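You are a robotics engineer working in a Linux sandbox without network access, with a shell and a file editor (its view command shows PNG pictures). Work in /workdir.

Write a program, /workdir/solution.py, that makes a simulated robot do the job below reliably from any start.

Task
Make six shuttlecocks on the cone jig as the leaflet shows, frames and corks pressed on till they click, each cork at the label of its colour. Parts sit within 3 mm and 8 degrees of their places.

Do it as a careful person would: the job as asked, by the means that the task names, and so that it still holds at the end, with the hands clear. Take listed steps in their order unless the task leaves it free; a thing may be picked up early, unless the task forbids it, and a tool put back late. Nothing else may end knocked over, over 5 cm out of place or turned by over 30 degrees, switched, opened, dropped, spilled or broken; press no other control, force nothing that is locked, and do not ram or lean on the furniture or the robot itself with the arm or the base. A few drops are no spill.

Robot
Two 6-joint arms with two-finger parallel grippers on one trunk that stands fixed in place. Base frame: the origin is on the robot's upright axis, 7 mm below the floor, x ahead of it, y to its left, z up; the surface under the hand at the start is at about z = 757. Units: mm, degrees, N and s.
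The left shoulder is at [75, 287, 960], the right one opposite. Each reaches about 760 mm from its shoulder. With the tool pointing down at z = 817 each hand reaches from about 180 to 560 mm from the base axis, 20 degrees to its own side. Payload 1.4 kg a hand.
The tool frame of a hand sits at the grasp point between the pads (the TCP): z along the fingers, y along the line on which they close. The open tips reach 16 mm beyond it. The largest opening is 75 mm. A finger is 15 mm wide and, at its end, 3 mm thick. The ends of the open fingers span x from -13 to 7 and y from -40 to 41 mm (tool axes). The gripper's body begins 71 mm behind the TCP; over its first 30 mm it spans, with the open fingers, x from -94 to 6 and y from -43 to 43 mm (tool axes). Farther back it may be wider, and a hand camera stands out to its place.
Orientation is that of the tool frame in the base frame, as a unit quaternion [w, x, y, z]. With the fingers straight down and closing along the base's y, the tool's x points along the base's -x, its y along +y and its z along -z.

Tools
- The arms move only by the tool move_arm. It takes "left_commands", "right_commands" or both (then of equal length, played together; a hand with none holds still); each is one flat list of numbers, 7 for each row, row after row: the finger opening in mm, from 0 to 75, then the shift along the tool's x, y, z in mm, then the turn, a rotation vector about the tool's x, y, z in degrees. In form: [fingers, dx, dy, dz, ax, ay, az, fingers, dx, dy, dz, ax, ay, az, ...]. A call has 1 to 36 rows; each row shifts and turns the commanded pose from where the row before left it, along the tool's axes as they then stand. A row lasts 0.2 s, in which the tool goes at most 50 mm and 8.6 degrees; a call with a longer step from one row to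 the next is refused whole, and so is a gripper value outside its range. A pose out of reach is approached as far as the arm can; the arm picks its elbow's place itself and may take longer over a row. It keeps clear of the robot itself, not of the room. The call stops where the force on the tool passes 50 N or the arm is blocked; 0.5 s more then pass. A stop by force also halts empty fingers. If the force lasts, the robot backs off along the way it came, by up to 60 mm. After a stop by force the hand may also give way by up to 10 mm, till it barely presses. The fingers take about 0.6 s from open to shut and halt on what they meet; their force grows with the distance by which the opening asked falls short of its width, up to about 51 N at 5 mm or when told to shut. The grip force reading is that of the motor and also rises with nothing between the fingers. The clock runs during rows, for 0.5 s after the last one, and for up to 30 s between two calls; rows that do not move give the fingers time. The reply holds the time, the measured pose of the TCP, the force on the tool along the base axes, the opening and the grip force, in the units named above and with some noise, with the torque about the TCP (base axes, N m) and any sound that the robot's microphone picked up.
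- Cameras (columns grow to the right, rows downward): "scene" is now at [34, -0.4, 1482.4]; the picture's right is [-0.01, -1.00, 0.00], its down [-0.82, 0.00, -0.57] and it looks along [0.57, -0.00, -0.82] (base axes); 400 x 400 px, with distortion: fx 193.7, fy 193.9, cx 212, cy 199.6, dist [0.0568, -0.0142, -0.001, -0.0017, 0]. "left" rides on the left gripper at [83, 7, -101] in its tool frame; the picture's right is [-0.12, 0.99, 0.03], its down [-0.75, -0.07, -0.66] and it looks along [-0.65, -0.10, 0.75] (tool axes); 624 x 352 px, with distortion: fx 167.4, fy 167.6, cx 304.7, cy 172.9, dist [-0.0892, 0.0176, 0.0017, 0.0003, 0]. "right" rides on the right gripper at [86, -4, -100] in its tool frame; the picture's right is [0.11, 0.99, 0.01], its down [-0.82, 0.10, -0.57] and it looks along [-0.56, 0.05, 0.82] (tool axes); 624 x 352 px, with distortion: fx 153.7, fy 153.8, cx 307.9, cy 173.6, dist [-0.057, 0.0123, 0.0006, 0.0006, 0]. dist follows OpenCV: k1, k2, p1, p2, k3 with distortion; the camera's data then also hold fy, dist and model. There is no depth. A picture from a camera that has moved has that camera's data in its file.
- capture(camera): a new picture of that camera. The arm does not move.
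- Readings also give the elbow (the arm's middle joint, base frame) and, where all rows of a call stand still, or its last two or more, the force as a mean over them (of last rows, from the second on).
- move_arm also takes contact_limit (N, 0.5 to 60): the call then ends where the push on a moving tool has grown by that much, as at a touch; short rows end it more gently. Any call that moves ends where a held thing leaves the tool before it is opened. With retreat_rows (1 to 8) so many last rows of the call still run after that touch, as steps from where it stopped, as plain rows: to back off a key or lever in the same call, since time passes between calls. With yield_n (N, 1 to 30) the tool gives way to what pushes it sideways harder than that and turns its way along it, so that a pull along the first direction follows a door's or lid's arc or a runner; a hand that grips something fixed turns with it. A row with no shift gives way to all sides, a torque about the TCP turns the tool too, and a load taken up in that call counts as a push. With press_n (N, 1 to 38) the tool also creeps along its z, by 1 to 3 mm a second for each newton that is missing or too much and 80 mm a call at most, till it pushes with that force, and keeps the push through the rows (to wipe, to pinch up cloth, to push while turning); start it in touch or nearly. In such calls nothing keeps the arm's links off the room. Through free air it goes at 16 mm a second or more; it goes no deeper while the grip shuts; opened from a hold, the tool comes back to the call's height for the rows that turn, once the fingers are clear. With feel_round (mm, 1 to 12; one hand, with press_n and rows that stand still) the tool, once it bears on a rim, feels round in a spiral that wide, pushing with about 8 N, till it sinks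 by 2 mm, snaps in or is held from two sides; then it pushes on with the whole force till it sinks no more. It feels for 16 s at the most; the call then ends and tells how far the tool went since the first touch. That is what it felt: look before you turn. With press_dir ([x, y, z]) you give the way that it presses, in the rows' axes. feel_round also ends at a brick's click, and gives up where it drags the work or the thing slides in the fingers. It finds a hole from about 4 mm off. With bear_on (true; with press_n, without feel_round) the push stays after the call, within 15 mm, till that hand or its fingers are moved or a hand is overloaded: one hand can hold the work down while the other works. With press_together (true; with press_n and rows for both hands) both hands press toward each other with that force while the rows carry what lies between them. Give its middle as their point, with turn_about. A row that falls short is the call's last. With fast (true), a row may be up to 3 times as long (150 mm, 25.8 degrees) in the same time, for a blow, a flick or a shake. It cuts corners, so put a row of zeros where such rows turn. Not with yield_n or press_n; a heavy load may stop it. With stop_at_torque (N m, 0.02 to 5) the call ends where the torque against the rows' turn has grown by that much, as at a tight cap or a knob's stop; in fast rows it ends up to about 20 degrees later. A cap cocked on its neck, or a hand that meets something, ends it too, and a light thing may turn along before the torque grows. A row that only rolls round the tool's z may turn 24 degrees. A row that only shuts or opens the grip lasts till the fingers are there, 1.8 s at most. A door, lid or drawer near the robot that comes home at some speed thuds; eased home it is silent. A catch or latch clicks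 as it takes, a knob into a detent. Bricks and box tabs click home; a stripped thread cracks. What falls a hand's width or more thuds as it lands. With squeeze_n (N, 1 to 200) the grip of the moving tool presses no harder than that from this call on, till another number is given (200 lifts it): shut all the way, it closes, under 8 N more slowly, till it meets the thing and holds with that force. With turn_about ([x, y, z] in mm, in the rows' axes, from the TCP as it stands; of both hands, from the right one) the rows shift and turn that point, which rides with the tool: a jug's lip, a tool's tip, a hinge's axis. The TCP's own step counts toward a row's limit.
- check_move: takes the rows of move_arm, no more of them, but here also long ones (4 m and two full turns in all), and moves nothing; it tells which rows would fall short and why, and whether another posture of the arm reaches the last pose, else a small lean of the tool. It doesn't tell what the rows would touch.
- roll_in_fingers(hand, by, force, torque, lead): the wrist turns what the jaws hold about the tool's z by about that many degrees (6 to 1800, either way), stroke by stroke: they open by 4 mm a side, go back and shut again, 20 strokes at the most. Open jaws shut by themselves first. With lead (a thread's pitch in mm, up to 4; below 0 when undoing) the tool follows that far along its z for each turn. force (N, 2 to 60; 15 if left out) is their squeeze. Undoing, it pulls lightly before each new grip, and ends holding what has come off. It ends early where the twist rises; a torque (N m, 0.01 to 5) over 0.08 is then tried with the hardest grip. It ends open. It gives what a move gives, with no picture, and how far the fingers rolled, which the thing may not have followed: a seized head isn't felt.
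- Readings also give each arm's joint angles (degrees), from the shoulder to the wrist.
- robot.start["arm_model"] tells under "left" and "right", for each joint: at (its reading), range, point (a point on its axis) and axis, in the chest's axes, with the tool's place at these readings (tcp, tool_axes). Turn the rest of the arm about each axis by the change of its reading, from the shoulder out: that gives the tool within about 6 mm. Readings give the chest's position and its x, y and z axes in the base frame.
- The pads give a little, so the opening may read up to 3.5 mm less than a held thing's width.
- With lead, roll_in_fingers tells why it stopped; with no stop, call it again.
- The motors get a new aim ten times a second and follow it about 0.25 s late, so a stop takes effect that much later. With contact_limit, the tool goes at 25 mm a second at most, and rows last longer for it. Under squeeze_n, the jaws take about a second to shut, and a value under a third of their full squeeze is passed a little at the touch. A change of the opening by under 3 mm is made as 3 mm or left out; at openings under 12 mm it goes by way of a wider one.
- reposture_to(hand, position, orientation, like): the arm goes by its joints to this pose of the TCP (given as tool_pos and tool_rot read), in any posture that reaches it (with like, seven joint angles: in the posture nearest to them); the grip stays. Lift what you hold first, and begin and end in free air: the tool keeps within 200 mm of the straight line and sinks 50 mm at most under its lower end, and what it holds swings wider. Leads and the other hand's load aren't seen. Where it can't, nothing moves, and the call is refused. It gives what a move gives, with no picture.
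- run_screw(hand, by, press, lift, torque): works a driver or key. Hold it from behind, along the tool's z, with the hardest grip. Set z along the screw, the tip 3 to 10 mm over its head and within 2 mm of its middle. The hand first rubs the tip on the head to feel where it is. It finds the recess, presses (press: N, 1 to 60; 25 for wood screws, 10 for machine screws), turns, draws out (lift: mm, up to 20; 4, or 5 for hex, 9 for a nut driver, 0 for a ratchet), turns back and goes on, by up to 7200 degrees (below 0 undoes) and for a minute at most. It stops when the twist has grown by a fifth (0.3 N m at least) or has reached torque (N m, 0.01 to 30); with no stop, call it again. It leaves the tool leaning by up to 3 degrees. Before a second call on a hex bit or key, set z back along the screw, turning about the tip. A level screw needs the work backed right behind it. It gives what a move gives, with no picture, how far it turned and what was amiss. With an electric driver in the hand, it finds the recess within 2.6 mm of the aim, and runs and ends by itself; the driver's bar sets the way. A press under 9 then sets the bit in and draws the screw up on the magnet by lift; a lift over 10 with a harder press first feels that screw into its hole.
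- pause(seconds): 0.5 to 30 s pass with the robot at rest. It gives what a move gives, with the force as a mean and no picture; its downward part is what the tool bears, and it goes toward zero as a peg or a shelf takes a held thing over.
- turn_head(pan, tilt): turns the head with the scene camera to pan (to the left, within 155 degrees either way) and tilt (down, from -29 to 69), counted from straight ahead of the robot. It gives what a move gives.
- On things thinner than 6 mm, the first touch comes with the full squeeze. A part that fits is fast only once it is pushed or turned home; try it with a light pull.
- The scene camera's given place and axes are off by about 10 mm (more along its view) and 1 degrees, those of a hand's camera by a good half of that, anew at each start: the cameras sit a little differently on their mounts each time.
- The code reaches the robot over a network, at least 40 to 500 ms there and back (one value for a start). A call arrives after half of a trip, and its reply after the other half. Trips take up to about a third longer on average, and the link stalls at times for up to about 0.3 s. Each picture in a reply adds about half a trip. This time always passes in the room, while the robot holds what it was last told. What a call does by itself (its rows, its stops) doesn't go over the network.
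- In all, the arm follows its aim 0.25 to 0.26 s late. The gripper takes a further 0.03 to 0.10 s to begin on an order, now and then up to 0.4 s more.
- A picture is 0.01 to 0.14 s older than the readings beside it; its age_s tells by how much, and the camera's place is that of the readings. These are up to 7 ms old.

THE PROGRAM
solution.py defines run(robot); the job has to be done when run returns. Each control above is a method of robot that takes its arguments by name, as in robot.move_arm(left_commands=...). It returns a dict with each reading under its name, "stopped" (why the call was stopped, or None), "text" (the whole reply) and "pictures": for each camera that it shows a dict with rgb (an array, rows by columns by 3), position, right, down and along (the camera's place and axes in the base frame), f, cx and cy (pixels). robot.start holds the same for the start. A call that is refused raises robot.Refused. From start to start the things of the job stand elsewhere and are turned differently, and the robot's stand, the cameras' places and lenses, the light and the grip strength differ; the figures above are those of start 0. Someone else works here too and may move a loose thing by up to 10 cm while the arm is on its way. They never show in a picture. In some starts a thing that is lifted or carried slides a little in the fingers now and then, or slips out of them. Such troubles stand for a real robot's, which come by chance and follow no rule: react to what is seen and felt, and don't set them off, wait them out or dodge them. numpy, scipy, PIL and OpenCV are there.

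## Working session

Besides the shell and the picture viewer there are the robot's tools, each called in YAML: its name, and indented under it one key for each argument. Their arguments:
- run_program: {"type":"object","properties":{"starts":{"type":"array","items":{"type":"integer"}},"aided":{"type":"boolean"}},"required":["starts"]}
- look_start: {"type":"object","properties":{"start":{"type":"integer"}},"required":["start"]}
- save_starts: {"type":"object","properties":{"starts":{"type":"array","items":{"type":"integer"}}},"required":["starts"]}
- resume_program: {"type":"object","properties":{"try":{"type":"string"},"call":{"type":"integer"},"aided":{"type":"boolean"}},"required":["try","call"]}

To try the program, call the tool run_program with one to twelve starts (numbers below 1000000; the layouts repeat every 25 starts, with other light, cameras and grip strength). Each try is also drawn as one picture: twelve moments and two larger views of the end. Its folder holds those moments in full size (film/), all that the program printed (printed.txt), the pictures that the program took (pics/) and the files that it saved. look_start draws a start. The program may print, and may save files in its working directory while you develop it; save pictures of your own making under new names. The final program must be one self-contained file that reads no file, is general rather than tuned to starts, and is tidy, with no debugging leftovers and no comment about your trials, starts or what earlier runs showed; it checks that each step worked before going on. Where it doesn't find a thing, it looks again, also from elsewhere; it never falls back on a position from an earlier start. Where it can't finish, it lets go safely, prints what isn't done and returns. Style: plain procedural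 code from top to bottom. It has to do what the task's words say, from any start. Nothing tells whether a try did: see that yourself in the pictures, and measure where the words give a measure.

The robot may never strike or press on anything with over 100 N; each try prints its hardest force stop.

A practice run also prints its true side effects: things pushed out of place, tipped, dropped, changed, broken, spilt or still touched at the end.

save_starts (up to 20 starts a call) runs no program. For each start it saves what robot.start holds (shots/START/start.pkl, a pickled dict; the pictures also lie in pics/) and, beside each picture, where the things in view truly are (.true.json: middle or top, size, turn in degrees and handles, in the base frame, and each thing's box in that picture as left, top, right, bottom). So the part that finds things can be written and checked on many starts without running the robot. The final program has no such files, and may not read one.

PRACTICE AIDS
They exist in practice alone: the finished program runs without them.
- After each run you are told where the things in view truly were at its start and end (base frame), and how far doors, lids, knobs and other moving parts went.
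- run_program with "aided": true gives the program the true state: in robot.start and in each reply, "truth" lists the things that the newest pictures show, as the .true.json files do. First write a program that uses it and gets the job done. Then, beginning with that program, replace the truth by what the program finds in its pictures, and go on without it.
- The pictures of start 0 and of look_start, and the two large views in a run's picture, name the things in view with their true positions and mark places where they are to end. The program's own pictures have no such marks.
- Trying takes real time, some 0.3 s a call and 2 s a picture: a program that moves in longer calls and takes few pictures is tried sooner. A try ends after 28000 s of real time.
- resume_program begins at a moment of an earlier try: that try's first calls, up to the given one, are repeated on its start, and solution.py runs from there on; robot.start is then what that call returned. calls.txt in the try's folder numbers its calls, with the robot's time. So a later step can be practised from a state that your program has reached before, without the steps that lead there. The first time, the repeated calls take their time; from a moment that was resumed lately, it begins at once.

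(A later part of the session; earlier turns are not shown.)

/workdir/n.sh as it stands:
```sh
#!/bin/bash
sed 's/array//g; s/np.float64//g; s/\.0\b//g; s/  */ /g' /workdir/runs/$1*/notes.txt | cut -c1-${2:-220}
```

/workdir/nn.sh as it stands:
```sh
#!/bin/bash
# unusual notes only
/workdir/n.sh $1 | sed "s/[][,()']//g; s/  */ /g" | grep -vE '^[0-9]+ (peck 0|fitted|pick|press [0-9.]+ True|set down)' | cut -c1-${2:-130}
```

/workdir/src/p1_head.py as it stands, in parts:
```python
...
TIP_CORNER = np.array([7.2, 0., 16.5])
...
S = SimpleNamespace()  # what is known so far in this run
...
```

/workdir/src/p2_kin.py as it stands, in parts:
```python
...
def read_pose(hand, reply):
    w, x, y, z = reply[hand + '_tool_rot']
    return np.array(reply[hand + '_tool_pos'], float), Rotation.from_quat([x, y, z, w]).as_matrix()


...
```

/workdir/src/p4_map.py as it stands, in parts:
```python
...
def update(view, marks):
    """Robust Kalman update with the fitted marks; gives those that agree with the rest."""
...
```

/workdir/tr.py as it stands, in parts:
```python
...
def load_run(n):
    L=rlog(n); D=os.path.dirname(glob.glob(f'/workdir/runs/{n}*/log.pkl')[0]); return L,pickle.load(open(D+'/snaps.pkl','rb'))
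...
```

run_program:
  starts: [1,3,5,8,16,18,19,23]
  aided: true

```text
start 1: the program ran to its end; ended at 1078 s after 441 calls; force stops 0; side effects: none; picture: runs/017_start1/film.png
truly, at the start (base frame, mm): feather crown middle [300.0, 345.0, 779.0], turned 119.0 degrees; feather crown middle [477.0, 264.0, 779.0], turned 166.0 degrees; feather crown middle [292.0, 19.0, 779.0], turned 93.0 degrees; feather crown middle [310.0, 159.0, 779.0], turned -140.0 degrees; feather crown middle [642.0, 282.0, 779.0], turned 90.0 degrees; feather crown middle [363.0, -150.0, 779.0], turned -139.0 degrees; nylon frame middle [302.0, -74.0, 779.0], turned 78.0 degrees; green-striped cork middle [475.0, -333.0, 770.0], turned -84.0 degrees; nylon frame middle [304.0, -193.0, 779.0], turned -144.0 degrees; green-striped cork middle [318.0, -309.0, 770.0], turned 26.0 degrees; nylon frame middle [360.0, -249.0, 779.0], turned 80.0 degrees; blue-striped cork middle [413.0, -369.0, 770.0], turned -174.0 degrees; nylon frame middle [594.0, 376.0, 779.0], turned 82.0 degrees; blue-striped cork middle [354.0, -456.0, 770.0], turned -18.0 degrees; nylon frame middle [438.0, -144.0, 779.0], turned 6.0 degrees; red-striped cork middle [540.0, -399.0, 770.0], turned -39.0 degrees
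truly, at the end (base frame, mm): feather crown middle [529.0, 131.0, 794.0], turned 85.0 degrees; feather crown middle [436.0, 137.0, 794.0], turned 147.0 degrees; feather crown middle [428.0, 38.0, 794.0], turned 109.0 degrees; feather crown middle [513.0, -68.0, 794.0], turned -169.0 degrees; feather crown middle [522.0, 31.0, 794.0], turned 60.0 degrees; feather crown middle [419.0, -60.0, 794.0], turned -125.0 degrees; nylon frame middle [436.0, 137.0, 832.0], turned 111.0 degrees; green-striped cork middle [436.0, 137.0, 859.0], turned -30.0 degrees; nylon frame middle [522.0, 31.0, 832.0], turned -109.0 degrees; green-striped cork middle [529.0, 131.0, 859.0], turned 122.0 degrees; nylon frame middle [419.0, -60.0, 832.0], turned 106.0 degrees; blue-striped cork middle [428.0, 38.0, 859.0], turned -121.0 degrees; nylon frame middle [529.0, 131.0, 832.0], turned 55.0 degrees; blue-striped cork middle [522.0, 31.0, 859.0], turned 46.0 degrees; nylon frame middle [428.0, 38.0, 832.0], turned 26.0 degrees; red-striped cork middle [419.0, -60.0, 859.0], turned 6.0 degrees

start 3: the program ran to its end; ended at 1902 s after 879 calls; force stops 0; side effects: none; picture: runs/017_start3/film.png
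truly, at the start (base frame, mm): feather crown middle [294.0, 140.0, 772.0], turned -115.0 degrees; feather crown middle [426.0, 286.0, 772.0], turned -79.0 degrees; feather crown middle [271.0, -124.0, 772.0], turned 162.0 degrees; feather crown middle [525.0, -184.0, 772.0], turned -84.0 degrees; feather crown middle [523.0, 257.0, 772.0], turned -169.0 degrees; feather crown middle [701.0, 335.0, 772.0], turned 60.0 degrees; nylon frame middle [336.0, -167.0, 772.0], turned -148.0 degrees; green-striped cork middle [622.0, -235.0, 764.0], turned -89.0 degrees; nylon frame middle [345.0, -271.0, 772.0], turned -161.0 degrees; green-striped cork middle [375.0, -370.0, 764.0], turned 25.0 degrees; nylon frame middle [302.0, 259.0, 772.0], turned -115.0 degrees; blue-striped cork middle [359.0, -320.0, 764.0], turned -135.0 degrees; nylon frame middle [448.0, -307.0, 772.0], turned -74.0 degrees; blue-striped cork middle [268.0, -373.0, 764.0], turned 47.0 degrees; nylon frame middle [445.0, -156.0, 772.0], turned -2.0 degrees; red-striped cork middle [514.0, -438.0, 764.0], turned -115.0 degrees
truly, at the end (base frame, mm): feather crown middle [512.0, 26.0, 786.0], turned -128.0 degrees; feather crown middle [513.0, 118.0, 786.0], turned -103.0 degrees; feather crown middle [428.0, 119.0, 786.0], turned -165.0 degrees; feather crown middle [426.0, 29.0, 786.0], turned -43.0 degrees; feather crown middle [424.0, -62.0, 786.0], turned 160.0 degrees; feather crown middle [510.0, -63.0, 786.0], turned -14.0 degrees; nylon frame middle [512.0, 26.0, 820.0], turned -119.0 degrees; green-striped cork middle [428.0, 119.0, 845.0], turned -46.0 degrees; nylon frame middle [426.0, 29.0, 820.0], turned -125.0 degrees; green-striped cork middle [513.0, 118.0, 845.0], turned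 122.0 degrees; nylon frame middle [428.0, 119.0, 820.0], turned -131.0 degrees; blue-striped cork middle [512.0, 26.0, 845.0], turned -96.0 degrees; nylon frame middle [424.0, -62.0, 820.0], turned -43.0 degrees; blue-striped cork middle [375.0, -384.0, 764.0], turned 104.0 degrees; nylon frame middle [510.0, -63.0, 820.0], turned 8.0 degrees; red-striped cork middle [497.0, -425.0, 764.0], turned -111.0 degrees
Not done: the far cone at the red label lacks: cork.
Not done: the near cone at the blue label lacks: cork.

start 5: the program ran to its end; ended at 1569 s after 694 calls; force stops 1, the hardest at 50 N; side effects: none; picture: runs/017_start5/film.png
truly, at the start (base frame, mm): feather crown middle [367.0, -40.0, 760.0], turned 16.0 degrees; feather crown middle [417.0, 110.0, 760.0], turned -27.0 degrees; feather crown middle [592.0, 178.0, 760.0], turned -2.0 degrees; feather crown middle [508.0, -177.0, 760.0], turned 94.0 degrees; feather crown middle [550.0, 278.0, 760.0], turned 84.0 degrees; feather crown middle [760.0, 312.0, 760.0], turned 137.0 degrees; nylon frame middle [497.0, 337.0, 760.0], turned 165.0 degrees; green-striped cork middle [478.0, -323.0, 752.0], turned -140.0 degrees; nylon frame middle [397.0, -342.0, 760.0], turned 10.0 degrees; green-striped cork middle [360.0, -280.0, 752.0], turned 12.0 degrees; nylon frame middle [433.0, -141.0, 760.0], turned -20.0 degrees; blue-striped cork middle [426.0, -420.0, 752.0], turned -13.0 degrees; nylon frame middle [407.0, -268.0, 760.0], turned -102.0 degrees; blue-striped cork middle [672.0, -420.0, 752.0], turned 64.0 degrees; nylon frame middle [593.0, -227.0, 760.0], turned -34.0 degrees; red-striped cork middle [480.0, -474.0, 752.0], turned -112.0 degrees
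truly, at the end (base frame, mm): feather crown middle [523.0, 0.0, 774.0], turned 10.0 degrees; feather crown middle [603.0, -91.0, 774.0], turned -54.0 degrees; feather crown middle [611.0, 86.0, 774.0], turned -10.0 degrees; feather crown middle [607.0, -3.0, 774.0], turned 117.0 degrees; feather crown middle [528.0, 90.0, 774.0], turned 58.0 degrees; feather crown middle [520.0, -88.0, 774.0], turned 84.0 degrees; nylon frame middle [528.0, 90.0, 807.0], turned 129.0 degrees; green-striped cork middle [528.0, 90.0, 832.0], turned -98.0 degrees; nylon frame middle [603.0, -91.0, 807.0], turned 38.0 degrees; green-striped cork middle [611.0, 86.0, 832.0], turned 75.0 degrees; nylon frame middle [611.0, 86.0, 807.0], turned 9.0 degrees; blue-striped cork middle [523.0, 0.0, 832.0], turned 48.0 degrees; nylon frame middle [520.0, -88.0, 807.0], turned -81.0 degrees; blue-striped cork middle [607.0, -3.0, 832.0], turned 103.0 degrees; nylon frame middle [523.0, 0.0, 807.0], turned -9.0 degrees; red-striped cork middle [520.0, -88.0, 832.0], turned -65.0 degrees

start 8: the program ran to its end; ended at 1112 s after 486 calls; force stops 0; side effects: none; picture: runs/017_start8/film.png
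truly, at the start (base frame, mm): feather crown middle [444.0, -273.0, 778.0], turned -176.0 degrees; feather crown middle [405.0, 347.0, 778.0], turned -39.0 degrees; feather crown middle [328.0, 69.0, 778.0], turned 41.0 degrees; feather crown middle [540.0, 309.0, 778.0], turned -31.0 degrees; feather crown middle [647.0, 186.0, 778.0], turned 149.0 degrees; feather crown middle [409.0, 212.0, 778.0], turned -91.0 degrees; nylon frame middle [303.0, -225.0, 778.0], turned -99.0 degrees; green-striped cork middle [283.0, -295.0, 769.0], turned -158.0 degrees; nylon frame middle [368.0, -292.0, 778.0], turned -16.0 degrees; green-striped cork middle [321.0, -545.0, 769.0], turned 9.0 degrees; nylon frame middle [332.0, -168.0, 778.0], turned -102.0 degrees; blue-striped cork middle [380.0, -436.0, 769.0], turned 17.0 degrees; nylon frame middle [334.0, -59.0, 778.0], turned -71.0 degrees; blue-striped cork middle [290.0, -424.0, 769.0], turned -49.0 degrees; nylon frame middle [613.0, -296.0, 778.0], turned -163.0 degrees; red-striped cork middle [418.0, -361.0, 769.0], turned 123.0 degrees
truly, at the end (base frame, mm): feather crown middle [528.0, -125.0, 793.0], turned -158.0 degrees; feather crown middle [456.0, 87.0, 793.0], turned -78.0 degrees; feather crown middle [433.0, -114.0, 793.0], turned 11.0 degrees; feather crown middle [444.0, -14.0, 793.0], turned -70.0 degrees; feather crown middle [539.0, -25.0, 793.0], turned 120.0 degrees; feather crown middle [551.0, 76.0, 793.0], turned -109.0 degrees; nylon frame middle [528.0, -125.0, 832.0], turned -95.0 degrees; green-striped cork middle [551.0, 76.0, 860.0], turned -82.0 degrees; nylon frame middle [433.0, -114.0, 832.0], turned 4.0 degrees; green-striped cork middle [456.0, 87.0, 860.0], turned 94.0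 degrees; nylon frame middle [551.0, 76.0, 832.0], turned -69.0 degrees; blue-striped cork middle [539.0, -25.0, 860.0], turned 68.0 degrees; nylon frame middle [456.0, 87.0, 832.0], turned -47.0 degrees; blue-striped cork middle [444.0, -14.0, 860.0], turned 13.0 degrees; nylon frame middle [539.0, -25.0, 832.0], turned -136.0 degrees; red-striped cork middle [433.0, -114.0, 860.0], turned 158.0 degrees

start 16: the program ran to its end; ended at 1192 s after 530 calls; force stops 0; side effects: none; picture: runs/017_start16/film.png
truly, at the start (base frame, mm): feather crown middle [596.0, 364.0, 765.0], turned -52.0 degrees; feather crown middle [373.0, 318.0, 765.0], turned -57.0 degrees; feather crown middle [380.0, 12.0, 765.0], turned 149.0 degrees; feather crown middle [396.0, -279.0, 765.0], turned 107.0 degrees; feather crown middle [615.0, 262.0, 765.0], turned 79.0 degrees; feather crown middle [760.0, 268.0, 765.0], turned 128.0 degrees; nylon frame middle [369.0, -117.0, 765.0], turned -78.0 degrees; green-striped cork middle [439.0, -376.0, 756.0], turned -108.0 degrees; nylon frame middle [498.0, 226.0, 765.0], turned 24.0 degrees; green-striped cork middle [326.0, -451.0, 756.0], turned 6.0 degrees; nylon frame middle [565.0, -170.0, 765.0], turned -86.0 degrees; blue-striped cork middle [671.0, -347.0, 756.0], turned 4.0 degrees; nylon frame middle [509.0, -181.0, 765.0], turned -27.0 degrees; blue-striped cork middle [554.0, -466.0, 756.0], turned 159.0 degrees; nylon frame middle [479.0, -264.0, 765.0], turned -73.0 degrees; red-striped cork middle [326.0, -277.0, 756.0], turned -173.0 degrees
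truly, at the end (base frame, mm): feather crown middle [501.0, 110.0, 779.0], turned -64.0 degrees; feather crown middle [495.0, 18.0, 779.0], turned -93.0 degrees; feather crown middle [489.0, -74.0, 779.0], turned 129.0 degrees; feather crown middle [576.0, -80.0, 779.0], turned 127.0 degrees; feather crown middle [589.0, 105.0, 779.0], turned 60.0 degrees; feather crown middle [583.0, 13.0, 779.0], turned 109.0 degrees; nylon frame middle [501.0, 110.0, 814.0], turned -36.0 degrees; green-striped cork middle [501.0, 110.0, 840.0], turned -48.0 degrees; nylon frame middle [589.0, 105.0, 814.0], turned 14.0 degrees; green-striped cork middle [589.0, 105.0, 840.0], turned 111.0 degrees; nylon frame middle [583.0, 13.0, 814.0], turned -70.0 degrees; blue-striped cork middle [583.0, 13.0, 840.0], turned 39.0 degrees; nylon frame middle [576.0, -80.0, 814.0], turned -20.0 degrees; blue-striped cork middle [495.0, 18.0, 840.0], turned -142.0 degrees; nylon frame middle [495.0, 18.0, 814.0], turned -38.0 degrees; red-striped cork middle [576.0, -80.0, 840.0], turned -155.0 degrees

start 18: the program ran to its end; ended at 1897 s after 888 calls; force stops 0; side effects: none; picture: runs/017_start18/film.png
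truly, at the start (base frame, mm): feather crown middle [592.0, -169.0, 777.0], turned -169.0 degrees; feather crown middle [495.0, 383.0, 777.0], turned -54.0 degrees; feather crown middle [367.0, -147.0, 777.0], turned -129.0 degrees; feather crown middle [563.0, 267.0, 777.0], turned 132.0 degrees; feather crown middle [687.0, 84.0, 777.0], turned 169.0 degrees; feather crown middle [697.0, 333.0, 777.0], turned -10.0 degrees; nylon frame middle [363.0, 229.0, 778.0], turned 165.0 degrees; green-striped cork middle [663.0, -190.0, 768.0], turned -20.0 degrees; nylon frame middle [380.0, -239.0, 778.0], turned -108.0 degrees; green-striped cork middle [424.0, -410.0, 768.0], turned 40.0 degrees; nylon frame middle [334.0, -10.0, 778.0], turned -106.0 degrees; blue-striped cork middle [475.0, -323.0, 768.0], turned -3.0 degrees; nylon frame middle [459.0, -120.0, 778.0], turned -34.0 degrees; blue-striped cork middle [332.0, -282.0, 768.0], turned -38.0 degrees; nylon frame middle [360.0, 76.0, 778.0], turned -19.0 degrees; red-striped cork middle [391.0, -311.0, 768.0], turned 119.0 degrees
truly, at the end (base frame, mm): feather crown middle [586.0, -48.0, 793.0], turned -154.0 degrees; feather crown middle [496.0, 62.0, 793.0], turned -94.0 degrees; feather crown middle [600.0, 157.0, 793.0], turned -86.0 degrees; feather crown middle [593.0, 56.0, 793.0], turned 111.0 degrees; feather crown middle [490.0, -41.0, 793.0], turned 129.0 degrees; feather crown middle [504.0, 165.0, 793.0], turned -33.0 degrees; nylon frame middle [496.0, 62.0, 832.0], turned 148.0 degrees; green-striped cork middle [504.0, 165.0, 861.0], turned 46.0 degrees; nylon frame middle [586.0, -48.0, 832.0], turned -92.0 degrees; green-striped cork middle [600.0, 157.0, 861.0], turned 135.0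 degrees; nylon frame middle [600.0, 157.0, 832.0], turned -71.0 degrees; blue-striped cork middle [496.0, 62.0, 861.0], turned 40.0 degrees; nylon frame middle [593.0, 56.0, 832.0], turned -11.0 degrees; blue-striped cork middle [593.0, 56.0, 861.0], turned 3.0 degrees; nylon frame middle [504.0, 165.0, 832.0], turned 0.0 degrees; red-striped cork middle [586.0, -48.0, 861.0], turned 146.0 degrees
Not done: the near cone at the red label lacks: cork.

start 19: the program ran to its end; ended at 1190 s after 505 calls; force stops 1, the hardest at 83 N; side effects: none; picture: runs/017_start19/film.png
truly, at the start (base frame, mm): feather crown middle [347.0, 135.0, 781.0], turned 136.0 degrees; feather crown middle [286.0, 444.0, 781.0], turned 16.0 degrees; feather crown middle [447.0, 326.0, 781.0], turned 13.0 degrees; feather crown middle [335.0, 275.0, 781.0], turned 158.0 degrees; feather crown middle [564.0, 335.0, 781.0], turned 17.0 degrees; feather crown middle [646.0, 428.0, 781.0], turned -127.0 degrees; nylon frame middle [377.0, -87.0, 781.0], turned -57.0 degrees; green-striped cork middle [754.0, -156.0, 772.0], turned 155.0 degrees; nylon frame middle [356.0, -148.0, 781.0], turned 163.0 degrees; green-striped cork middle [578.0, -229.0, 772.0], turned -69.0 degrees; nylon frame middle [459.0, -83.0, 781.0], turned 137.0 degrees; blue-striped cork middle [491.0, -339.0, 772.0], turned 150.0 degrees; nylon frame middle [434.0, -179.0, 781.0], turned -98.0 degrees; blue-striped cork middle [728.0, -223.0, 772.0], turned -44.0 degrees; nylon frame middle [535.0, -80.0, 781.0], turned -157.0 degrees; red-striped cork middle [410.0, -249.0, 772.0], turned 157.0 degrees
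truly, at the end (base frame, mm): feather crown middle [552.0, 120.0, 796.0], turned 150.0 degrees; feather crown middle [468.0, 12.0, 796.0], turned -22.0 degrees; feather crown middle [543.0, 219.0, 796.0], turned 2.0 degrees; feather crown middle [458.0, 112.0, 796.0], turned 139.0 degrees; feather crown middle [448.0, 211.0, 796.0], turned 0.0 degrees; feather crown middle [563.0, 21.0, 796.0], turned -166.0 degrees; nylon frame middle [543.0, 219.0, 834.0], turned -20.0 degrees; green-striped cork middle [448.0, 211.0, 862.0], turned -128.0 degrees; nylon frame middle [448.0, 211.0, 834.0], turned -153.0 degrees; green-striped cork middle [543.0, 219.0, 862.0], turned 10.0 degrees; nylon frame middle [552.0, 120.0, 834.0], turned 161.0 degrees; blue-striped cork middle [458.0, 112.0, 862.0], turned -162.0 degrees; nylon frame middle [468.0, 12.0, 834.0], turned -47.0 degrees; blue-striped cork middle [728.0, -223.0, 772.0], turned -44.0 degrees; nylon frame middle [458.0, 112.0, 834.0], turned -139.0 degrees; red-striped cork middle [385.0, -240.0, 772.0], turned 29.0 degrees
Not done: the far cone at the blue label lacks: cork.
Not done: the far cone at the red label lacks: cork.
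Not done: the near cone at the red label lacks: cork.

start 23: the program ran to its end; ended at 1152 s after 507 calls; force stops 1, the hardest at 50 N; side effects: none; picture: runs/017_start23/film.png
truly, at the start (base frame, mm): feather crown middle [724.0, -52.0, 764.0], turned -44.0 degrees; feather crown middle [287.0, 431.0, 764.0], turned 154.0 degrees; feather crown middle [560.0, -196.0, 764.0], turned 118.0 degrees; feather crown middle [510.0, -82.0, 764.0], turned -80.0 degrees; feather crown middle [496.0, 318.0, 764.0], turned -39.0 degrees; feather crown middle [500.0, 424.0, 764.0], turned 55.0 degrees; nylon frame middle [435.0, -97.0, 764.0], turned -29.0 degrees; green-striped cork middle [693.0, -326.0, 756.0], turned 50.0 degrees; nylon frame middle [348.0, -124.0, 764.0], turned -21.0 degrees; green-striped cork middle [476.0, -206.0, 756.0], turned 11.0 degrees; nylon frame middle [289.0, 314.0, 764.0], turned -73.0 degrees; blue-striped cork middle [656.0, -266.0, 756.0], turned -76.0 degrees; nylon frame middle [357.0, 140.0, 764.0], turned -176.0 degrees; blue-striped cork middle [541.0, -287.0, 756.0], turned -73.0 degrees; nylon frame middle [573.0, -123.0, 764.0], turned -159.0 degrees; red-striped cork middle [720.0, -196.0, 756.0], turned -152.0 degrees
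truly, at the end (base frame, mm): feather crown middle [453.0, -170.0, 764.0], turned -118.0 degrees; feather crown middle [469.0, 200.0, 779.0], turned 110.0 degrees; feather crown middle [485.0, 8.0, 779.0], turned 144.0 degrees; feather crown middle [568.0, 111.0, 779.0], turned -62.0 degrees; feather crown middle [559.0, 207.0, 779.0], turned -52.0 degrees; feather crown middle [575.0, 16.0, 779.0], turned 10.0 degrees; nylon frame middle [575.0, 16.0, 815.0], turned -13.0 degrees; green-striped cork middle [559.0, 207.0, 842.0], turned 136.0 degrees; nylon frame middle [485.0, 8.0, 815.0], turned 2.0 degrees; green-striped cork middle [476.0, -206.0, 756.0], turned 11.0 degrees; nylon frame middle [559.0, 207.0, 815.0], turned -85.0 degrees; blue-striped cork middle [568.0, 111.0, 842.0], turned -7.0 degrees; nylon frame middle [568.0, 111.0, 815.0], turned -157.0 degrees; blue-striped cork middle [541.0, -287.0, 756.0], turned -73.0 degrees; nylon frame middle [573.0, -123.0, 764.0], turned -159.0 degrees; red-striped cork middle [720.0, -196.0, 756.0], turned -152.0 degrees
Not done: the far cone at the red label lacks: cork.
Not done: the near cone at the green label lacks: cork.
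Not done: the near cone at the blue label lacks: crown, frame, cork.
```

```bash
cd /workdir; for s in 3 18; do echo == $s; ./nn.sh 017_start$s 110 | awk '/peck/{c++; if(c%6!=1)next} {print}' | head -60; done
```

```text
== 3
31 held 0.46 0.2 -0.2 0. 
47 held 0.43 0.5 -0.5 0.1
63 HELD UNFIT 0.14 0.1 1. 0.3
81 held 0.25 0.8 -0.2 0.1
99 held 0.40 1. -0.1 0.1
102 SLID 1.00
116 held 0.39 0.1 -0.1 0. 
134 held 0.43 0.5 0.1 0.1
150 held 0.64 0.8 0.1 0.1
176 held 0.58 1.6 0.4 0.2
200 held 0.56 1. 0.1 0.1
222 held 0.58 0.9 0.1 0.1
246 held 0.61 1.7 -0.1 0.1
269 HELD UNFIT 0.15 -0. -1. -0.
283 peck 2 1.5 -0.3 9.5 -0.7 0.1 3.1
298 press 39.00 False -7. -2.4 -13.3 0.7 0.66 37.22 0.00 None
319 held 0.36 1.6 0.3 0.2
336 press 39.00 False -8.8 -0.5 -15.3 -2.68 -2.19 37.88 0.00 None
353 press 39.00 False -8.6 -1.4 -15. -1.43 -1.62 37.9 0.00 None
378 press 39.00 False -8.6 -0.8 -15.2 0.34 0.09 37.35 0.00 None
393 held 0.23 -0.1 0.6 -0. 
419 OVERVIEW cork lost 2 619.7 -229.5
433 held 0.50 1.9 0.1 0.2
449 held 0.54 0.3 0.2 0. 
475 held 0.34 -1.1 0.3 -0.1
501 held 0.37 1.5 -0. 0.2
520 press 39.00 False -8.5 -2.7 -14. 1.03 -0.05 38.78 0.00 None
537 press 39.00 False -8.2 -3.3 -13.7 -0.87 -1.14 38.99 0.00 None
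554 press 39.00 False -8.4 -3.5 -13.8 1.16 1.04 38.85 0.00 None
569 held 0.44 1.5 -0. 0.2
590 press 39.00 False -8.6 -1.1 -15.4 -1.42 -1.05 38.41 0.00 None
607 press 39.00 False -9.7 -2.2 -15.2 -0.81 -0.88 38.38 0.00 None
626 press 39.00 False -10.9 -1.9 -15.2 0.45 -0.35 39.57 0.00 None
641 held 0.37 1.2 0.6 0.1
662 press 39.00 False -7.2 -2.9 -14. 0.82 0.5 38.86 0.00 None
679 press 39.00 False -8.2 -2.3 -13.7 0.96 0.03 39.07 0.00 None
696 press 39.00 False -7. -2.9 -13.8 2.52 1.4 39.15 0.00 None
711 held 0.18 -0.5 1.1 -0.1
728 STOP stopped in row 4 right hand: the arm was blocked; the commanded pose
728 press 39.00 False 0.3 5.7 1.7 -1.11 -1.54 38.71 0.00 stopped in row 4 right hand: the arm was blocked; the
749 held 0.31 0.6 0.3 0.1
766 press 39.00 False -8.4 -1.3 -15.1 -3.05 -1.69 37.35 0.00 None
783 press 39.00 False -8.8 -2.1 -15.5 -1.81 -1.13 38.87 0.00 None
802 press 39.00 False -9.8 -1.4 -15.3 -0.32 -0.54 38.98 0.00 None
817 held 0.52 1.9 0.2 0.2
834 press 39.00 False -7.6 -2.9 -13.7 -1.63 -2.35 37.89 0.00 None
851 press 39.00 False -7.7 -4. -13.7 -2.03 -1.8 38.17 0.00 None
870 press 39.00 False -7.9 -4.2 -13.9 -0.12 -0.08 38.25 0.00 None
879 END 1570.99 106.57
== 18
35 held 0.47 -1.3 -0.2 -0.2
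56 held 0.57 -0.2 0.3 -0.1
71 held 0.51 0.5 0.1 0.1
91 held 0.52 0.2 0.2 0.1
108 held 0.32 0.8 0.2 0.2
127 held 0.32 -0.8 0.2 -0.1
145 held 0.42 0.2 0.2 0. 
166 held 0.38 -1. 0.1 -0.1
187 held 0.54 1.5 0.3 0.2
212 held 0.58 2.4 0.3 0.4
236 held 0.42 1.4 0.1 0.2
266 held 0.60 0.4 0.1 0. 
296 held 0.50 0.1 0.1 0. 
313 press 39.00 False -6.5 1.8 -17.5 1.41 -0.72 37.5 0.00 None
336 held 0.66 0.4 0.2 0. 
361 held 0.27 1.8 0.2 0.5
379 peck 2 1.6 -0.8 12.2 1.6 1.4 -0.4
397 held 0.27 0.1 -0.8 0. 
428 HELD UNFIT 0.13 0.1 1.2 0.7
443 held 0.43 1.9 0.3 0.2
460 held 0.23 1. 0.1 0.2
487 held 0.31 1.6 0.3 0.2
522 held 0.40 1.7 0.3 0.2
539 press 39.00 False -5.7 -3. -14.5 3.95 2.55 40.5 0.00 None
556 press 39.00 False -6.1 -4.1 -14. 2.39 2.11 39.25 0.00 None
575 press 39.00 False -6.9 -3.9 -14.2 -2.73 -1.88 37.99 0.00 None
590 held 0.20 1.5 0.3 0.4
608 STOP stopped in row 4 right hand: the arm was blocked; the commanded pose
608 press 36.00 False 3.4 3.6 1.2 None 0.28 stopped in row 4 right hand: the arm was blocked; the commanded po
629 STOP stopped in row 4 right hand: the arm was blocked; the commanded pose
629 press 36.00 False 4.4 4.1 1.4 -0.06 -0.03 35.63 0.41 stopped in row 4 right hand: the arm was blocked; the
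648 STOP stopped in row 4 right hand: the arm was blocked; the commanded pose
648 press 36.00 False 1.8 2.1 0.9 -2.69 -2.14 35.43 0.28 stopped in row 4 right hand: the arm was blocked; the
662 held 0.41 1.5 0.4 0.2
679 press 39.00 False -6.4 -3.3 -14.3 -1.85 -0.3 38.37 0.00 None
700 press 39.00 False -5.7 -4.1 -14.5 -0.45 -0.01 38.15 0.00 None
719 press 39.00 False -5.9 -3.7 -14.2 1.88 1.45 38.82 0.00 None
734 held 0.17 1.8 0.2 0.4
752 STOP stopped in row 4 right hand: the arm was blocked; the commanded pose
752 press 36.00 False 5.7 6.2 1.8 -4.68 -3.91 34.93 0.52 stopped in row 4 right hand: the arm was blocked; the
767 STOP stopped in row 4 right hand: the arm was blocked; the commanded pose
767 press 36.00 False 2.1 2.8 1.3 2.55 2.21 37.41 0.46 stopped in row 4 right hand: the arm was blocked; the c
786 STOP stopped in row 4 right hand: the arm was blocked; the commanded pose
786 press 36.00 False 0.9 1.2 0.7 -2.97 -2.38 35.36 0.20 stopped in row 4 right hand: the arm was blocked; the
788 SLID 0.75
800 held 0.41 1.6 0.4 0.2
817 press 39.00 False -6.3 -3.3 -14.6 2.24 1.87 38.66 0.00 None
834 press 39.00 False -6.3 -3.2 -14.2 -0.51 0.04 39.63 0.00 None
851 press 39.00 False -6.8 -4.1 -14.7 -0.78 -0.37 38.37 0.00 None
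866 HELD UNFIT 0.14 -0.2 1.1 -0.3
888 END 1551.75 106.65
```

```bash
cd /workdir && for s in 19 23 5; do echo == $s; ./nn.sh 017_start$s 110 | awk '/peck/{c++; if(c%4!=1)next} {print}' | head -40; done
```

```text
== 19
31 held 0.59 -0.8 0. -0.1
49 held 0.38 -0.4 0.2 -0.1
67 held 0.59 -1.1 -0.5 -0.2
84 held 0.43 -0.1 0. -0. 
100 held 0.49 -0. -0.1 0. 
116 held 0.29 -0.1 -0.1 -0. 
132 held 0.26 -0.9 0.4 -0.1
150 held 0.60 2.6 -0.1 0.3
173 held 0.50 2.5 0.1 0.4
196 held 0.59 0.2 0.2 0. 
218 held 0.63 2.4 -0.2 0.2
238 held 0.50 1. 0.1 0.1
258 held 0.18 1.1 0.4 0.3
271 press 27.00 False -12.4 -7.9 -24.7 2.08 1.98 25.2 0.08 None
272 STOP stopped in row 1 right hand: the force on the tool passed its limit 
274 SLID 3.50
276 SLID 5.00
282 press 5.00 False -16.8 -11.9 -26.6 0.11 -0.19 0.81 0.00 None
291 press 5.00 False -18.7 -12.5 -29.4 -3.33 -2.54 -0.32 0.00 None
306 held 0.34 1.9 0.3 0.2
322 held 0.34 0.8 0.1 0.1
343 OVERVIEW cork lost 2 728.7 -220.9
357 held 0.30 1.7 0.5 0.2
370 press 27.00 False -14.8 -12.2 -24.5 0.08 0.48 24.55 0.00 None
375 SLID 5.00
380 press 10.00 False -18.5 -15.5 -36.5 -1.36 -0.79 2.13 0.00 None
383 SLID -3.00
385 SLID 1.75
391 press 21.00 False -42.6 -34.4 -80. 5.81 4.6 1.58 0.00 None
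394 SLID -3.00
406 held 0.26 0.5 0.8 0.1
424 OVERVIEW cork lost 5 419.4 -240.1
429 OVERVIEW cork lost 2 388. -238.2
441 HELD UNFIT 0.06 -0. 0.2 0.7
458 held 0.42 1.2 -0. 0.1
479 OVERVIEW cork lost 2 388.1 -238.1 cork lost 2 729.2 -220.9
493 OVERVIEW cork lost 2 387.9 -238. cork lost 2 365.8 -324.2
505 END 1065.76 80.86
== 23
30 STOP stopped in row 1 left hand: the force on the tool passed its limit a
31 held 0.40 0.4 -0. 0. 
47 held 0.39 -0.4 0.3 -0.1
69 HELD UNFIT None None
85 held 0.40 -0.7 0.4 -0.2
105 held 0.41 -0.5 0.1 -0.1
120 OVERVIEW crown lost 3 321.7 2.3
129 held 0.45 0.1 0.2 0. 
142 OVERVIEW crown lost 2 461.1 -143.3
148 OVERVIEW crown lost 2 458.3 -142.1
153 OVERVIEW crown lost 2 460.9 -142.6
166 held 0.56 1.5 0.4 0.1
194 held 0.57 0.7 0.4 0.1
217 held 0.60 1.5 0.3 0.2
233 OVERVIEW crown lost 2 458.3 -142. cork standing 5 475.7 -200.7
242 held 0.60 1.1 0.1 0.1
258 OVERVIEW cork lost 0 475.7 -200.9
267 held 0.59 1.1 0.2 0.1
282 OVERVIEW cork lost 0 475.4 -201. 
291 OVERVIEW cork lost 2 694.3 -320.9 cork lost 0 474.2 -201.7
296 OVERVIEW cork lost 0 474.3 -201.8
310 held 0.29 1.1 0.8 0.3
326 held 0.40 0.7 0.5 0.1
348 peck 2 0.8 0.5 9.4 -0.3 0.8 -0.1
367 OVERVIEW cork lost 0 474.5 -201.3 cork lost 2 720.1 -190.1
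372 OVERVIEW cork lost 0 720. -190.1
381 held 0.36 -0.6 -0. -0.1
399 OVERVIEW cork lost 0 720. -190.
409 held 0.34 0.5 0.2 0.2
418 OVERVIEW cork lost 0 720.1 -189.7
429 held 0.43 0.7 0.3 0.1
454 press 39.00 False -7.1 1. -15.1 0.27 -0.44 38.72 0.00 None
471 press 39.00 False -7.6 0.2 -14.7 -0.1 -0.09 38.24 0.00 None
507 END 807.90 69.42
== 5
34 held 0.42 0.2 0.2 0. 
53 held 0.68 -0.4 -0.3 -0.1
78 HELD UNFIT None None
95 held 0.58 -0.2 -0.2 -0.1
112 held 0.42 0.6 -0.7 0.1
129 held 0.51 0.7 0.1 0.1
149 held 0.40 0.3 0.1 0. 
167 held 0.64 2.3 -0.1 0.3
194 held 0.70 1.3 0. 0.2
219 held 0.62 1.2 0.1 0.2
242 STOP stopped in row 1 left hand: the force on the tool passed its limit a
243 held 0.64 -0.8 -0.5 -0.1
270 held 0.62 1.6 0.2 0.1
298 held 0.52 1.7 0.2 0.2
321 held 0.42 -0.4 0.1 -0.1
350 held 0.31 0.1 0.4 0. 
379 STOP stopped in row 4 right hand: the arm was blocked; the commanded pose
379 press 36.00 False 7.4 6.8 3.9 1.86 1.45 34.43 7.07 stopped in row 4 right hand: the arm was blocked; the c
381 SLID -0.75
402 peck 2 0.7 -1.1 10.3 0.2 -1.4 0. 
418 held 0.74 1.7 0.2 0.2
434 held 0.40 -0.5 0.4 -0.1
457 held 0.65 1.9 0.3 0.2
476 press 39.00 False -10.1 -3.3 -16.6 0.03 0.19 38.89 0.00 None
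497 press 39.00 False -10.6 -2.6 -16.5 -0.16 -0.04 38.44 0.00 None
514 press 39.00 False -11.2 -3.6 -16.5 -2.19 -1.04 37.94 0.00 None
525 OVERVIEW cork lost 2 427. -419.7
536 held 0.35 0.8 0.9 0.2
552 STOP stopped in row 4 right hand: the arm was blocked; the commanded pose
552 press 36.00 False 5.4 9. 10.7 -4.57 -3.46 34.93 4.79 stopped in row 4 right hand: the arm was blocked; the
580 held 0.63 1.9 0.3 0.2
599 press 39.00 False -10.7 -2.8 -16.8 0.42 0.84 38.42 0.00 None
616 press 39.00 False -10.8 -2.9 -16.8 -0.54 -0.01 38.35 0.00 None
637 press 39.00 False -11.7 -3.5 -16.8 1.34 0.87 39.09 0.00 None
652 held 0.44 -0.4 0.6 -0.1
675 held 0.44 0.3 0.3 0. 
694 END 1235.82 81.99
```

```bash
cd /workdir && cat tr.py; cat t22.py; ./n.sh 017_start3 | sed -n '/^\[2[6-9][0-9]\]/p;/^\[3[0-5][0-9]\]/p'
```

```text
# python3 tr.py RUN a b : held part truth vs estimate at each picture
exec(open('/workdir/load.py').read())
import sys
np.set_printoptions(precision=1)
def kind_of(t): return 'cork' if 'cork' in t['name'] else KIND.get(t['name'])
def load_run(n):
    L=rlog(n); D=os.path.dirname(glob.glob(f'/workdir/runs/{n}*/log.pkl')[0]); return L,pickle.load(open(D+'/snaps.pkl','rb'))
if __name__=='__main__':
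    n,a,b=sys.argv[1],int(sys.argv[2]),int(sys.argv[3])
    L,SN=load_run(n)
    for i in range(a,min(b+1,len(L))):
        nm,kw,d=L[i]
        if nm=='capture' and kw['camera']!='scene':
            vars(S).update(pickle.loads(SN[i])); h=kw['camera']; p,R=tool_pose(h)
            T=[t for t in d.get('truth',[]) if kind_of(t)]
            T.sort(key=lambda t:length(np.array(t['centre'])-p-[0,0,750]))
            print(i,h[0],'tcp',p,'tilt %.0f'%tilt_of(R),'op',S.reply[h+'_opening'],'foot',(p+R@S.held.foot) if S.held else '-','|',' '.join('%s%s t%s'%(kind_of(t),np.array(t['centre']).astype(int),t.get('tilt')) for t in T[:2]))
        elif len(sys.argv)>4 and nm=='move_arm':
            h='left' if 'left_commands' in kw else 'right'
            print('   ',i,np.array(d[h+'_tool_pos']),np.array(d.get(h+'_mean force') or d[h+'_contact_force']),d[h+'_opening'],d['text'].partition('heard')[2][:12].strip(),(d['stopped'] or '')[:50])
exec(open('/workdir/tr.py').read().split("if __name__")[0])
def gauge(d,z0):
    """affine map from the base frame to the map, from the things in view"""
    A,B=[],[]
    mine=[(p.kind,S.x[p.spot]) for p in standing_parts()]+[('crown',seat_place(S.x,s,0)[:2]) for s in S.seats if s.level]
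    for t in d.get('truth',[]):
        for k,xy in mine:
            if k==kind_of(t) and length(xy-t['centre'][:2])<22: A.append(t['centre'][:2]); B.append(xy)
    return A,B
def episodes(n):
    L,SN=load_run(n); z0=np.mean([t['foot_top_z'][0] for t in L[0][2]['truth']]); I=sorted(SN); eps=[]; prev=None
    for i,j in zip(I,I[1:]):
        if L[i][1]['camera']=='scene': continue
        st=pickle.loads(SN[i]); vars(S).update(st); S.x=pickle.loads(SN[j])['x']; h=L[i][1]['camera']
        if not S.held: prev=None; last=i; continue
        if prev is None: eps.append(dict(kind=S.held.part.kind,h=h,w=S.held.width,grasp=last,rows=[])); prev=1
        A,B=[],[]
        for k in I:
            if abs(k-i)<25: a,b=gauge(L[k][2],z0); A+=a;B+=b
        M,_=cv2.estimateAffinePartial2D(np.array(A),np.array(B),ransacReprojThreshold=2)
        p,R=tool_pose(h); est=p+R@(S.held.foot+S.held.axes[:,2]*HEIGHT[S.held.part.kind]/2*S.x[0])
        T=[(np.r_[M@np.r_[t['centre'][:2],1],t['centre'][2]-z0],t['tilt']) for t in L[i][2]['truth'] if kind_of(t)==S.held.part.kind]
        if not T: continue
        c,tl=min(T,key=lambda t:length(t[0]-est))
        if length(c-est)<30: eps[-1]['rows'].append((i,(c-est)@rot([0,0,np.radians(yaw_of(R))]),tl,S.reply[h+'_opening'],tilt_of(R)))
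    return eps
if __name__=='__main__':
  for n in sys.argv[1:]:
    E=episodes(n); pickle.dump(E,open(f'/tmp/ep_{n}.pkl','wb')); ok=[]
    for e in E:
        if not e['rows']: continue
        r=e['rows'][min(1,len(e['rows'])-1)]
        if length(r[1])>1.9 or r[2]>2: print(n,e['kind'],e['h'][0],e['grasp'],r[0],r[1],'tilt',r[2],'w',e['w'],r[3],'lean %.0f'%r[4],len(e['rows']))
        else: ok.append(r[1])
    print(n,'ok',len(ok),np.mean(ok,0),np.std(ok,0))
[262] fitted frame -45.00 0.00 [(0.68)]
[267] pick frame right 12 [ 444. -303.3] off [-1.1 0.7 -1.8]
[269] HELD UNFIT 0.15 [-0. -1. -0.]
[275] peck 0 [0.1 0.4 8.7] [-1.4 0.3 3. ]
[279] peck 0 [-0.2 -0. 9.1] [-0.4 -0. 3.2]
[283] peck 2 [ 1.5 -0.3 9.5] [-0.7 0.1 3.1]
[287] peck 3 [-1.6 0.6 7.9] [-2.9 0.1 0.5]
[298] press 39.00 False [ -7. -2.4 -13.3] [0.7, 0.66, 37.22] 0.00 None
[304] peck 0 [ 0.4 -0.4 9.1] [-1.6 -0.2 2.3]
[308] press 18.00 True [-2.7 -1.3 -6.7] [0.13, -0.56, 16.34] 0.00 None
[312] fitted frame -45.00 -95.00 [(0.62)]
[317] pick cork right 16 [ 304.6 -424.1] off [-1.4 1. -2.1]
[319] held 0.36 [1.6 0.3 0.2]
[325] peck 0 [ 0.7 -0.1 10.8] [-0.1 -0.7 3.3]
[336] press 39.00 False [ -8.8 -0.5 -15.3] [-2.68, -2.19, 37.88] 0.00 None
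[342] peck 0 [-0.1 -0.3 10. ] [-1. -1. 3.2]
[353] press 39.00 False [ -8.6 -1.4 -15. ] [-1.43, -1.62, 37.9] 0.00 None
[359] peck 0 [-0.6 0.4 7.4] [-0.4 -0.2 3.6]
```

```bash
cd /workdir && python3 tr.py 017_start3 312 337
```

```text
312 r tcp [415.7 -60.6 128.7] tilt 11 op 34.5 foot - | frame[424 -62 820] t0 crown[424 -62 786] t0
314 r tcp [ 303.5 -422.4   52.6] tilt 16 op 54.5 foot - | cork[ 268 -373  764] t0 cork[ 375 -370  764] t0
316 r tcp [ 303.2 -422.7   38. ] tilt 16 op 39.3 foot - | cork[ 268 -373  764] t0 cork[ 375 -370  764] t0
319 r tcp [ 301.9 -422.4   15.7] tilt 16 op 24.4 foot [ 304.7 -423.8   -2.1] | cork[ 268 -373  764] t0 cork[ 375 -370  764] t0
322 r tcp [501.2 -63.3 121.9] tilt 15 op 24.4 foot [505.2 -60.9 104.3] | frame[509 -64 820] t0 crown[509 -64 786] t0
324 r tcp [502.4 -62.2 109.8] tilt 16 op 24.4 foot [506.4 -59.7  92.1] | frame[509 -64 820] t0 crown[509 -64 786] t0
```

```bash
cd /workdir && cat > st1.py <<'E'
import re,sys,glob,numpy as np
np.set_printoptions(precision=1,suppress=True,linewidth=200)
num=lambda s:[float(v) for v in re.findall(r'-?\d+\.?\d*',s)]
for n in sys.argv[1:]:
    R={}; kind=None; last=None
    for l in open(glob.glob(f'runs/{n}/notes.txt')[0]):
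        w=l.split()
        if len(w)<2: continue
        if w[1]=='pick':
            kind,h=w[2],w[3][0]
            if kind!='crown': R.setdefault((h,kind,'pick'),[]).append(num(l)[-1])
        if w[1]=='peck':
            if last is not None: R.setdefault((h,kind,'miss'),[]).append(last)
            last=num(l)[-1]
        if w[1]=='fitted': R.setdefault((h,kind,'in'),[]).append(last); last=None
        if w[1]=='set' and last is not None: R.setdefault((h,kind,'miss'),[]).append(last); last=None
    for h in 'lr':
        print(n[-7:],h,' | '.join('%s %s %.1f(%.1f..%.1f)'%(k[1][:2],k[2],np.median(v),min(v),max(v)) for k,v in sorted(R.items()) if k[0]==h))
E
python3 st1.py 017_start{1,3,5,8,16,18,19,23}; python3 st1.py 016_start{0,2,4,7}
```

```text
_start1 l co in 0.4(0.4..0.4) | co pick -1.2(-1.2..-1.2) | cr in 0.1(-0.4..1.9) | cr miss 2.9(2.9..2.9) | fr in 1.3(0.3..1.3) | fr pick -1.0(-1.3..-0.1)
_start1 r co in 0.5(-0.4..0.9) | co miss 4.2(3.8..5.5) | co pick -1.8(-1.9..-1.6) | cr in 0.9(0.8..1.0) | fr in 0.7(0.2..1.1) | fr pick -0.9(-1.5..-0.9)
_start3 l co in 0.2(0.2..0.2) | co pick -1.7(-1.7..-1.7) | cr in 0.2(-0.2..1.2) | fr in 1.1(0.6..1.4) | fr pick -0.9(-1.6..-0.7)
_start3 r co in 0.0(-0.8..0.9) | co miss 3.0(2.4..3.8) | co pick -2.1(-2.7..-1.9) | cr in 0.8(0.2..1.5) | fr in 1.2(0.5..2.3) | fr miss 3.0(0.5..3.2) | fr pick -1.7(-1.8..-1.2)
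_start5 l co in 0.4(0.4..0.4) | co pick -1.9(-1.9..-1.9) | cr in -0.2(-0.7..0.2) | fr in 1.1(1.1..1.2) | fr pick -0.9(-1.3..-0.5)
_start5 r co in 0.0(-0.4..3.2) | co miss 3.1(2.9..3.8) | co pick -2.1(-2.5..-1.6) | cr in 0.7(-0.9..0.9) | fr in 0.6(0.1..1.3) | fr pick -1.9(-1.9..-1.4)
_start8 l co in 0.7(0.7..0.7) | co pick -1.5(-1.5..-1.5) | cr in 0.2(-0.0..0.5) | fr in 0.9(0.6..1.3) | fr pick -1.4(-1.5..-1.3)
_start8 r co in 0.7(0.3..0.7) | co miss 4.5(4.0..4.8) | co pick -1.8(-2.8..-1.7) | cr in 1.1(0.9..1.3) | fr in 1.1(1.1..1.6) | fr pick -1.3(-1.6..-0.9)
start16 l co in 0.2(0.2..0.2) | co pick -1.8(-1.8..-1.8) | cr in 1.1(0.8..2.6) | fr in 0.6(0.2..0.9) | fr pick -1.6(-2.3..-1.0)
start16 r co in 0.5(-1.0..3.5) | co miss 3.1(2.4..3.1) | co pick -2.1(-2.4..-1.2) | cr in 0.7(0.5..0.8) | fr in 0.6(0.3..1.2) | fr pick -1.4(-1.5..-1.0)
start18 l co in -0.5(-0.5..0.4) | co miss 4.1(4.1..4.6) | co pick -2.4(-2.4..-2.1) | cr in 1.2(1.0..1.9) | fr in 1.0(0.2..1.5) | fr miss 1.1(1.1..1.1) | fr pick -1.7(-2.1..-1.6)
start18 r co in 1.4(-0.4..3.1) | co miss 3.4(2.8..4.2) | co pick -2.4(-2.9..-2.0) | cr in 0.3(-0.2..0.9) | fr in 0.1(-0.7..0.8) | fr pick -2.0(-2.1..-2.0)
start19 l co in 0.2(0.2..0.3) | co pick -2.2(-2.2..-2.1) | cr in 1.0(0.4..1.6) | fr in 1.0(0.9..3.0) | fr pick -1.1(-1.8..-0.9)
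start19 r co in 0.9(0.9..0.9) | co miss 0.3(-6.4..3.4) | co pick -2.4(-2.7..-0.1) | fr in 0.9(0.2..1.2) | fr pick -1.8(-1.9..-1.4)
start23 l co in -0.2(-0.3..-0.1) | co miss 3.8(3.5..4.1) | co pick -1.9(-2.0..-1.7) | cr in 0.8(0.4..0.9) | fr in 0.6(0.1..1.8) | fr pick -1.1(-1.7..-0.8)
start23 r co in -0.7(-0.7..-0.7) | co pick -1.9(-2.3..-1.6) | cr in 2.5(2.5..2.5)
_start0 l co in 1.2(1.2..1.2) | co miss 4.8(4.8..4.8) | co pick -0.7(-0.7..-0.7) | cr in 0.6(-0.1..1.8) | fr in 1.1(0.8..1.7) | fr pick -1.2(-1.8..-1.2)
_start0 r co in 1.4(1.1..3.4) | co miss 5.2(4.7..5.7) | co pick -0.6(-1.9..0.3) | cr in 0.8(0.6..0.9) | fr in 0.8(0.7..0.8) | fr miss -0.4(-1.3..0.2) | fr pick -0.6(-1.5..-0.2)
_start2 l co in 0.9(0.9..0.9) | co pick -0.9(-0.9..-0.9) | cr in 0.2(-0.7..0.9) | fr in 1.5(1.3..1.8) | fr pick -1.5(-1.6..-0.8)
_start2 r co in 1.8(-0.2..2.2) | co miss 6.0(3.5..7.4) | co pick -0.8(-1.7..0.6) | cr in 0.2(-0.3..0.8) | fr in 0.7(0.5..1.1) | fr pick -1.4(-1.9..1.5)
_start4 l co in 1.6(1.4..1.9) | co pick -0.4(-0.5..0.5) | cr in 0.3(-0.4..0.4) | fr in 1.5(1.0..1.9) | fr pick -0.8(-1.4..-0.1)
_start4 r co in 2.2(1.5..3.3) | co miss 5.0(5.0..5.0) | co pick -0.6(-2.0..0.7) | cr in 1.0(0.4..1.6) | fr in 1.3(1.3..1.3) | fr pick -1.2(-1.2..-1.2)
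_start7 l co in 2.2(2.1..3.0) | co miss 5.4(5.4..5.4) | co pick -0.3(-1.1..0.3) | cr in 1.0(0.4..2.5) | fr in 1.2(1.2..2.5) | fr pick 0.0(-1.2..0.1)
_start7 r co in 1.2(0.4..1.5) | co pick -0.3(-1.1..0.3) | cr in 0.5(0.5..0.5) | fr in 1.7(0.9..1.9) | fr pick -0.1(-0.3..0.2)
```

```bash
cd /workdir && cat > t34.py <<'E'
exec(open('/workdir/tr.py').read().split("if __name__")[0])
for n in sys.argv[1:]:
    L,SN=load_run(n); I=sorted(SN); R={}
    for a,i in zip(I,I[1:]):
        st=pickle.loads(SN[i])
        if st['held'] and not pickle.loads(SN[a])['held'] and st['held'].part.kind!='crown':
            vars(S).update(st); h=L[i][1]['camera']
            tip=lambda p:(p[0]+p[1]@TIP_CORNER)[2]
            R.setdefault((h[0],S.held.part.kind),[]).append([tip(read_pose(h,L[i-2][2]))-tip(S.aim[h]),tip(read_pose(h,L[i-1][2]))-tip(S.aim[h])])
    print(n,' | '.join('%s %s %s'%(*k,np.array(v)[:6,0]) for k,v in sorted(R.items())))
E
python3 t34.py 017_start{1,3,8,16,18}
```

```text
017_start1 l cork [8.3 2.4 2.1] | l frame [3.8 6.7 1.9 1.5] | r cork [1.3 7.6 1.3 3.1 2.7 2.5] | r frame [2.5 3.4]
017_start3 l cork [2.4] | l frame [4.  5.  1.4] | r cork [ 0.5  1.2  0.7  1.5 -0.   2.4] | r frame [3.1 1.  2. ]
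017_start8 l cork [3.4] | l frame [5.6 3.3] | r cork [2.5 2.4 0.2 0.5 0.6 2.1] | r frame [1.  6.4 3.5 1.3]
017_start16 l cork [3.5] | l frame [4.4 3.5] | r cork [1.4 8.5 0.3 0.6 3.7 2.9] | r frame [4.8 2.8 3.6 6.3]
017_start18 l cork [8.3 2.4 2.1] | l frame [3.8 6.7 1.9 1.5] | r cork [1.3 7.6 1.3 3.1 2.7 2.5] | r frame [2.5 3.4]
```

```bash
cd /workdir && grep -n "glob" *.py n.sh | grep -E "^(tr|load|ov|m|ds|n)\.(py|sh)" ; cat load.py | head -40
```

```text
load.py:1:import glob
load.py:2:for _f in sorted(glob.glob('/workdir/src/p*.py')): exec(compile(open(_f).read(),_f,'exec'))
load.py:12:def rlog(name): return pickle.load(open(glob.glob(f'/workdir/runs/{name}*/log.pkl')[0],'rb'))
load.py:30:    D=os.path.dirname(glob.glob(f'/workdir/runs/{name}*/log.pkl')[0]); L=L or rlog(name)
load.py:31:    fs=sorted([f for f in glob.glob(D+'/pics/*.png') if '/000_' not in f],key=lambda f:int(f.split('/')[-1].split('_')[0]))
load.py:41:        _C.clear(); D=os.path.dirname(glob.glob(f'/workdir/runs/{name}*/log.pkl')[0]); L=rlog(name); _C[name]=L,picfiles(name,L),pickle.load(open(D+'/snaps.pkl','rb')); S.lens={}
ov.py:7:    global LAST; LAST=marks; return _update(view,marks)
tr.py:7:    L=rlog(n); D=os.path.dirname(glob.glob(f'/workdir/runs/{n}*/log.pkl')[0]); return L,pickle.load(open(D+'/snaps.pkl','rb'))
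import glob
for _f in sorted(glob.glob('/workdir/src/p*.py')): exec(compile(open(_f).read(),_f,'exec'))
from geo import log, shots, save, grid, start
np.set_printoptions(suppress=True,linewidth=200)
KIND={'feather crown':'crown','nylon frame':'frame'}
class Replay:
    def __init__(s,d): s.start=d
    def capture(s,camera): return s.d
def view_of(d):
    S.robot.d=d; S.reply=d; return capture(list(d['pictures'])[0])
import pickle
def rlog(name): return pickle.load(open(glob.glob(f'/workdir/runs/{name}*/log.pkl')[0],'rb'))
def commands(L,h):
    p,R=read_pose(h,L[0][2]); out=[]
    for i,(n,kw,d) in enumerate(L):
        if n=='move_arm' and h+'_commands' in kw:
            for r in np.reshape(kw[h+'_commands'],(-1,7)): p=p+R@r[1:4].round(1); R=R@rot(np.radians(r[4:].round(2)))
            out.append((i,p,R,d))
    return out
def plot(series,w=300,hh=130,title='',ylim=None):
    im=np.full((hh,w,3),255,np.uint8); A=np.concatenate([np.asarray(s,float) for s in series]); lo,hi=ylim or (A.min(),A.max()+1e-9)
    Y=lambda v:int(hh-5-(v-lo)/(hi-lo)*(hh-10))
    cv2.line(im,(0,Y(0)),(w,Y(0)),(200,200,200))
    for s,c in zip(series,[(200,0,0),(0,0,220),(0,150,0),(0,0,0),(200,120,0),(150,0,150)]):
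        pts=np.array([[int(3+i*(w-6)/max(len(s)-1,1)),Y(v)] for i,v in enumerate(s)],np.int32); cv2.polylines(im,[pts],False,c,1,cv2.LINE_AA)
        for p in pts: cv2.circle(im,tuple(map(int,p)),1,c,-1)
    cv2.putText(im,'%s %.2f..%.2f'%(title,lo,hi),(3,10),0,.35,(0,0,0)); cv2.rectangle(im,(0,0),(w-1,hh-1),(0,0,0)); return im
import os
def picfiles(name,L=None):
    D=os.path.dirname(glob.glob(f'/workdir/runs/{name}*/log.pkl')[0]); L=L or rlog(name)
    fs=sorted([f for f in glob.glob(D+'/pics/*.png') if '/000_' not in f],key=lambda f:int(f.split('/')[-1].split('_')[0]))
    idx=[i for i,(n,kw,d) in enumerate(L) if n=='capture']
    assert len(idx)==len(fs),(len(idx),len(fs))
    return dict(zip(idx,fs))
def jac(h,q):
    p,R=forward(h,q); return np.array([np.r_[(forward(h,q+d)[0]-p)/1000,turn_of(forward(h,q+d)[1]@R.T)]*1e5 for d in np.eye(6)*1e-5]).T
_C={}
def restore(name,idx):
    """sets S as it was before the picture idx was observed; gives the view"""
    if name not in _C:
```

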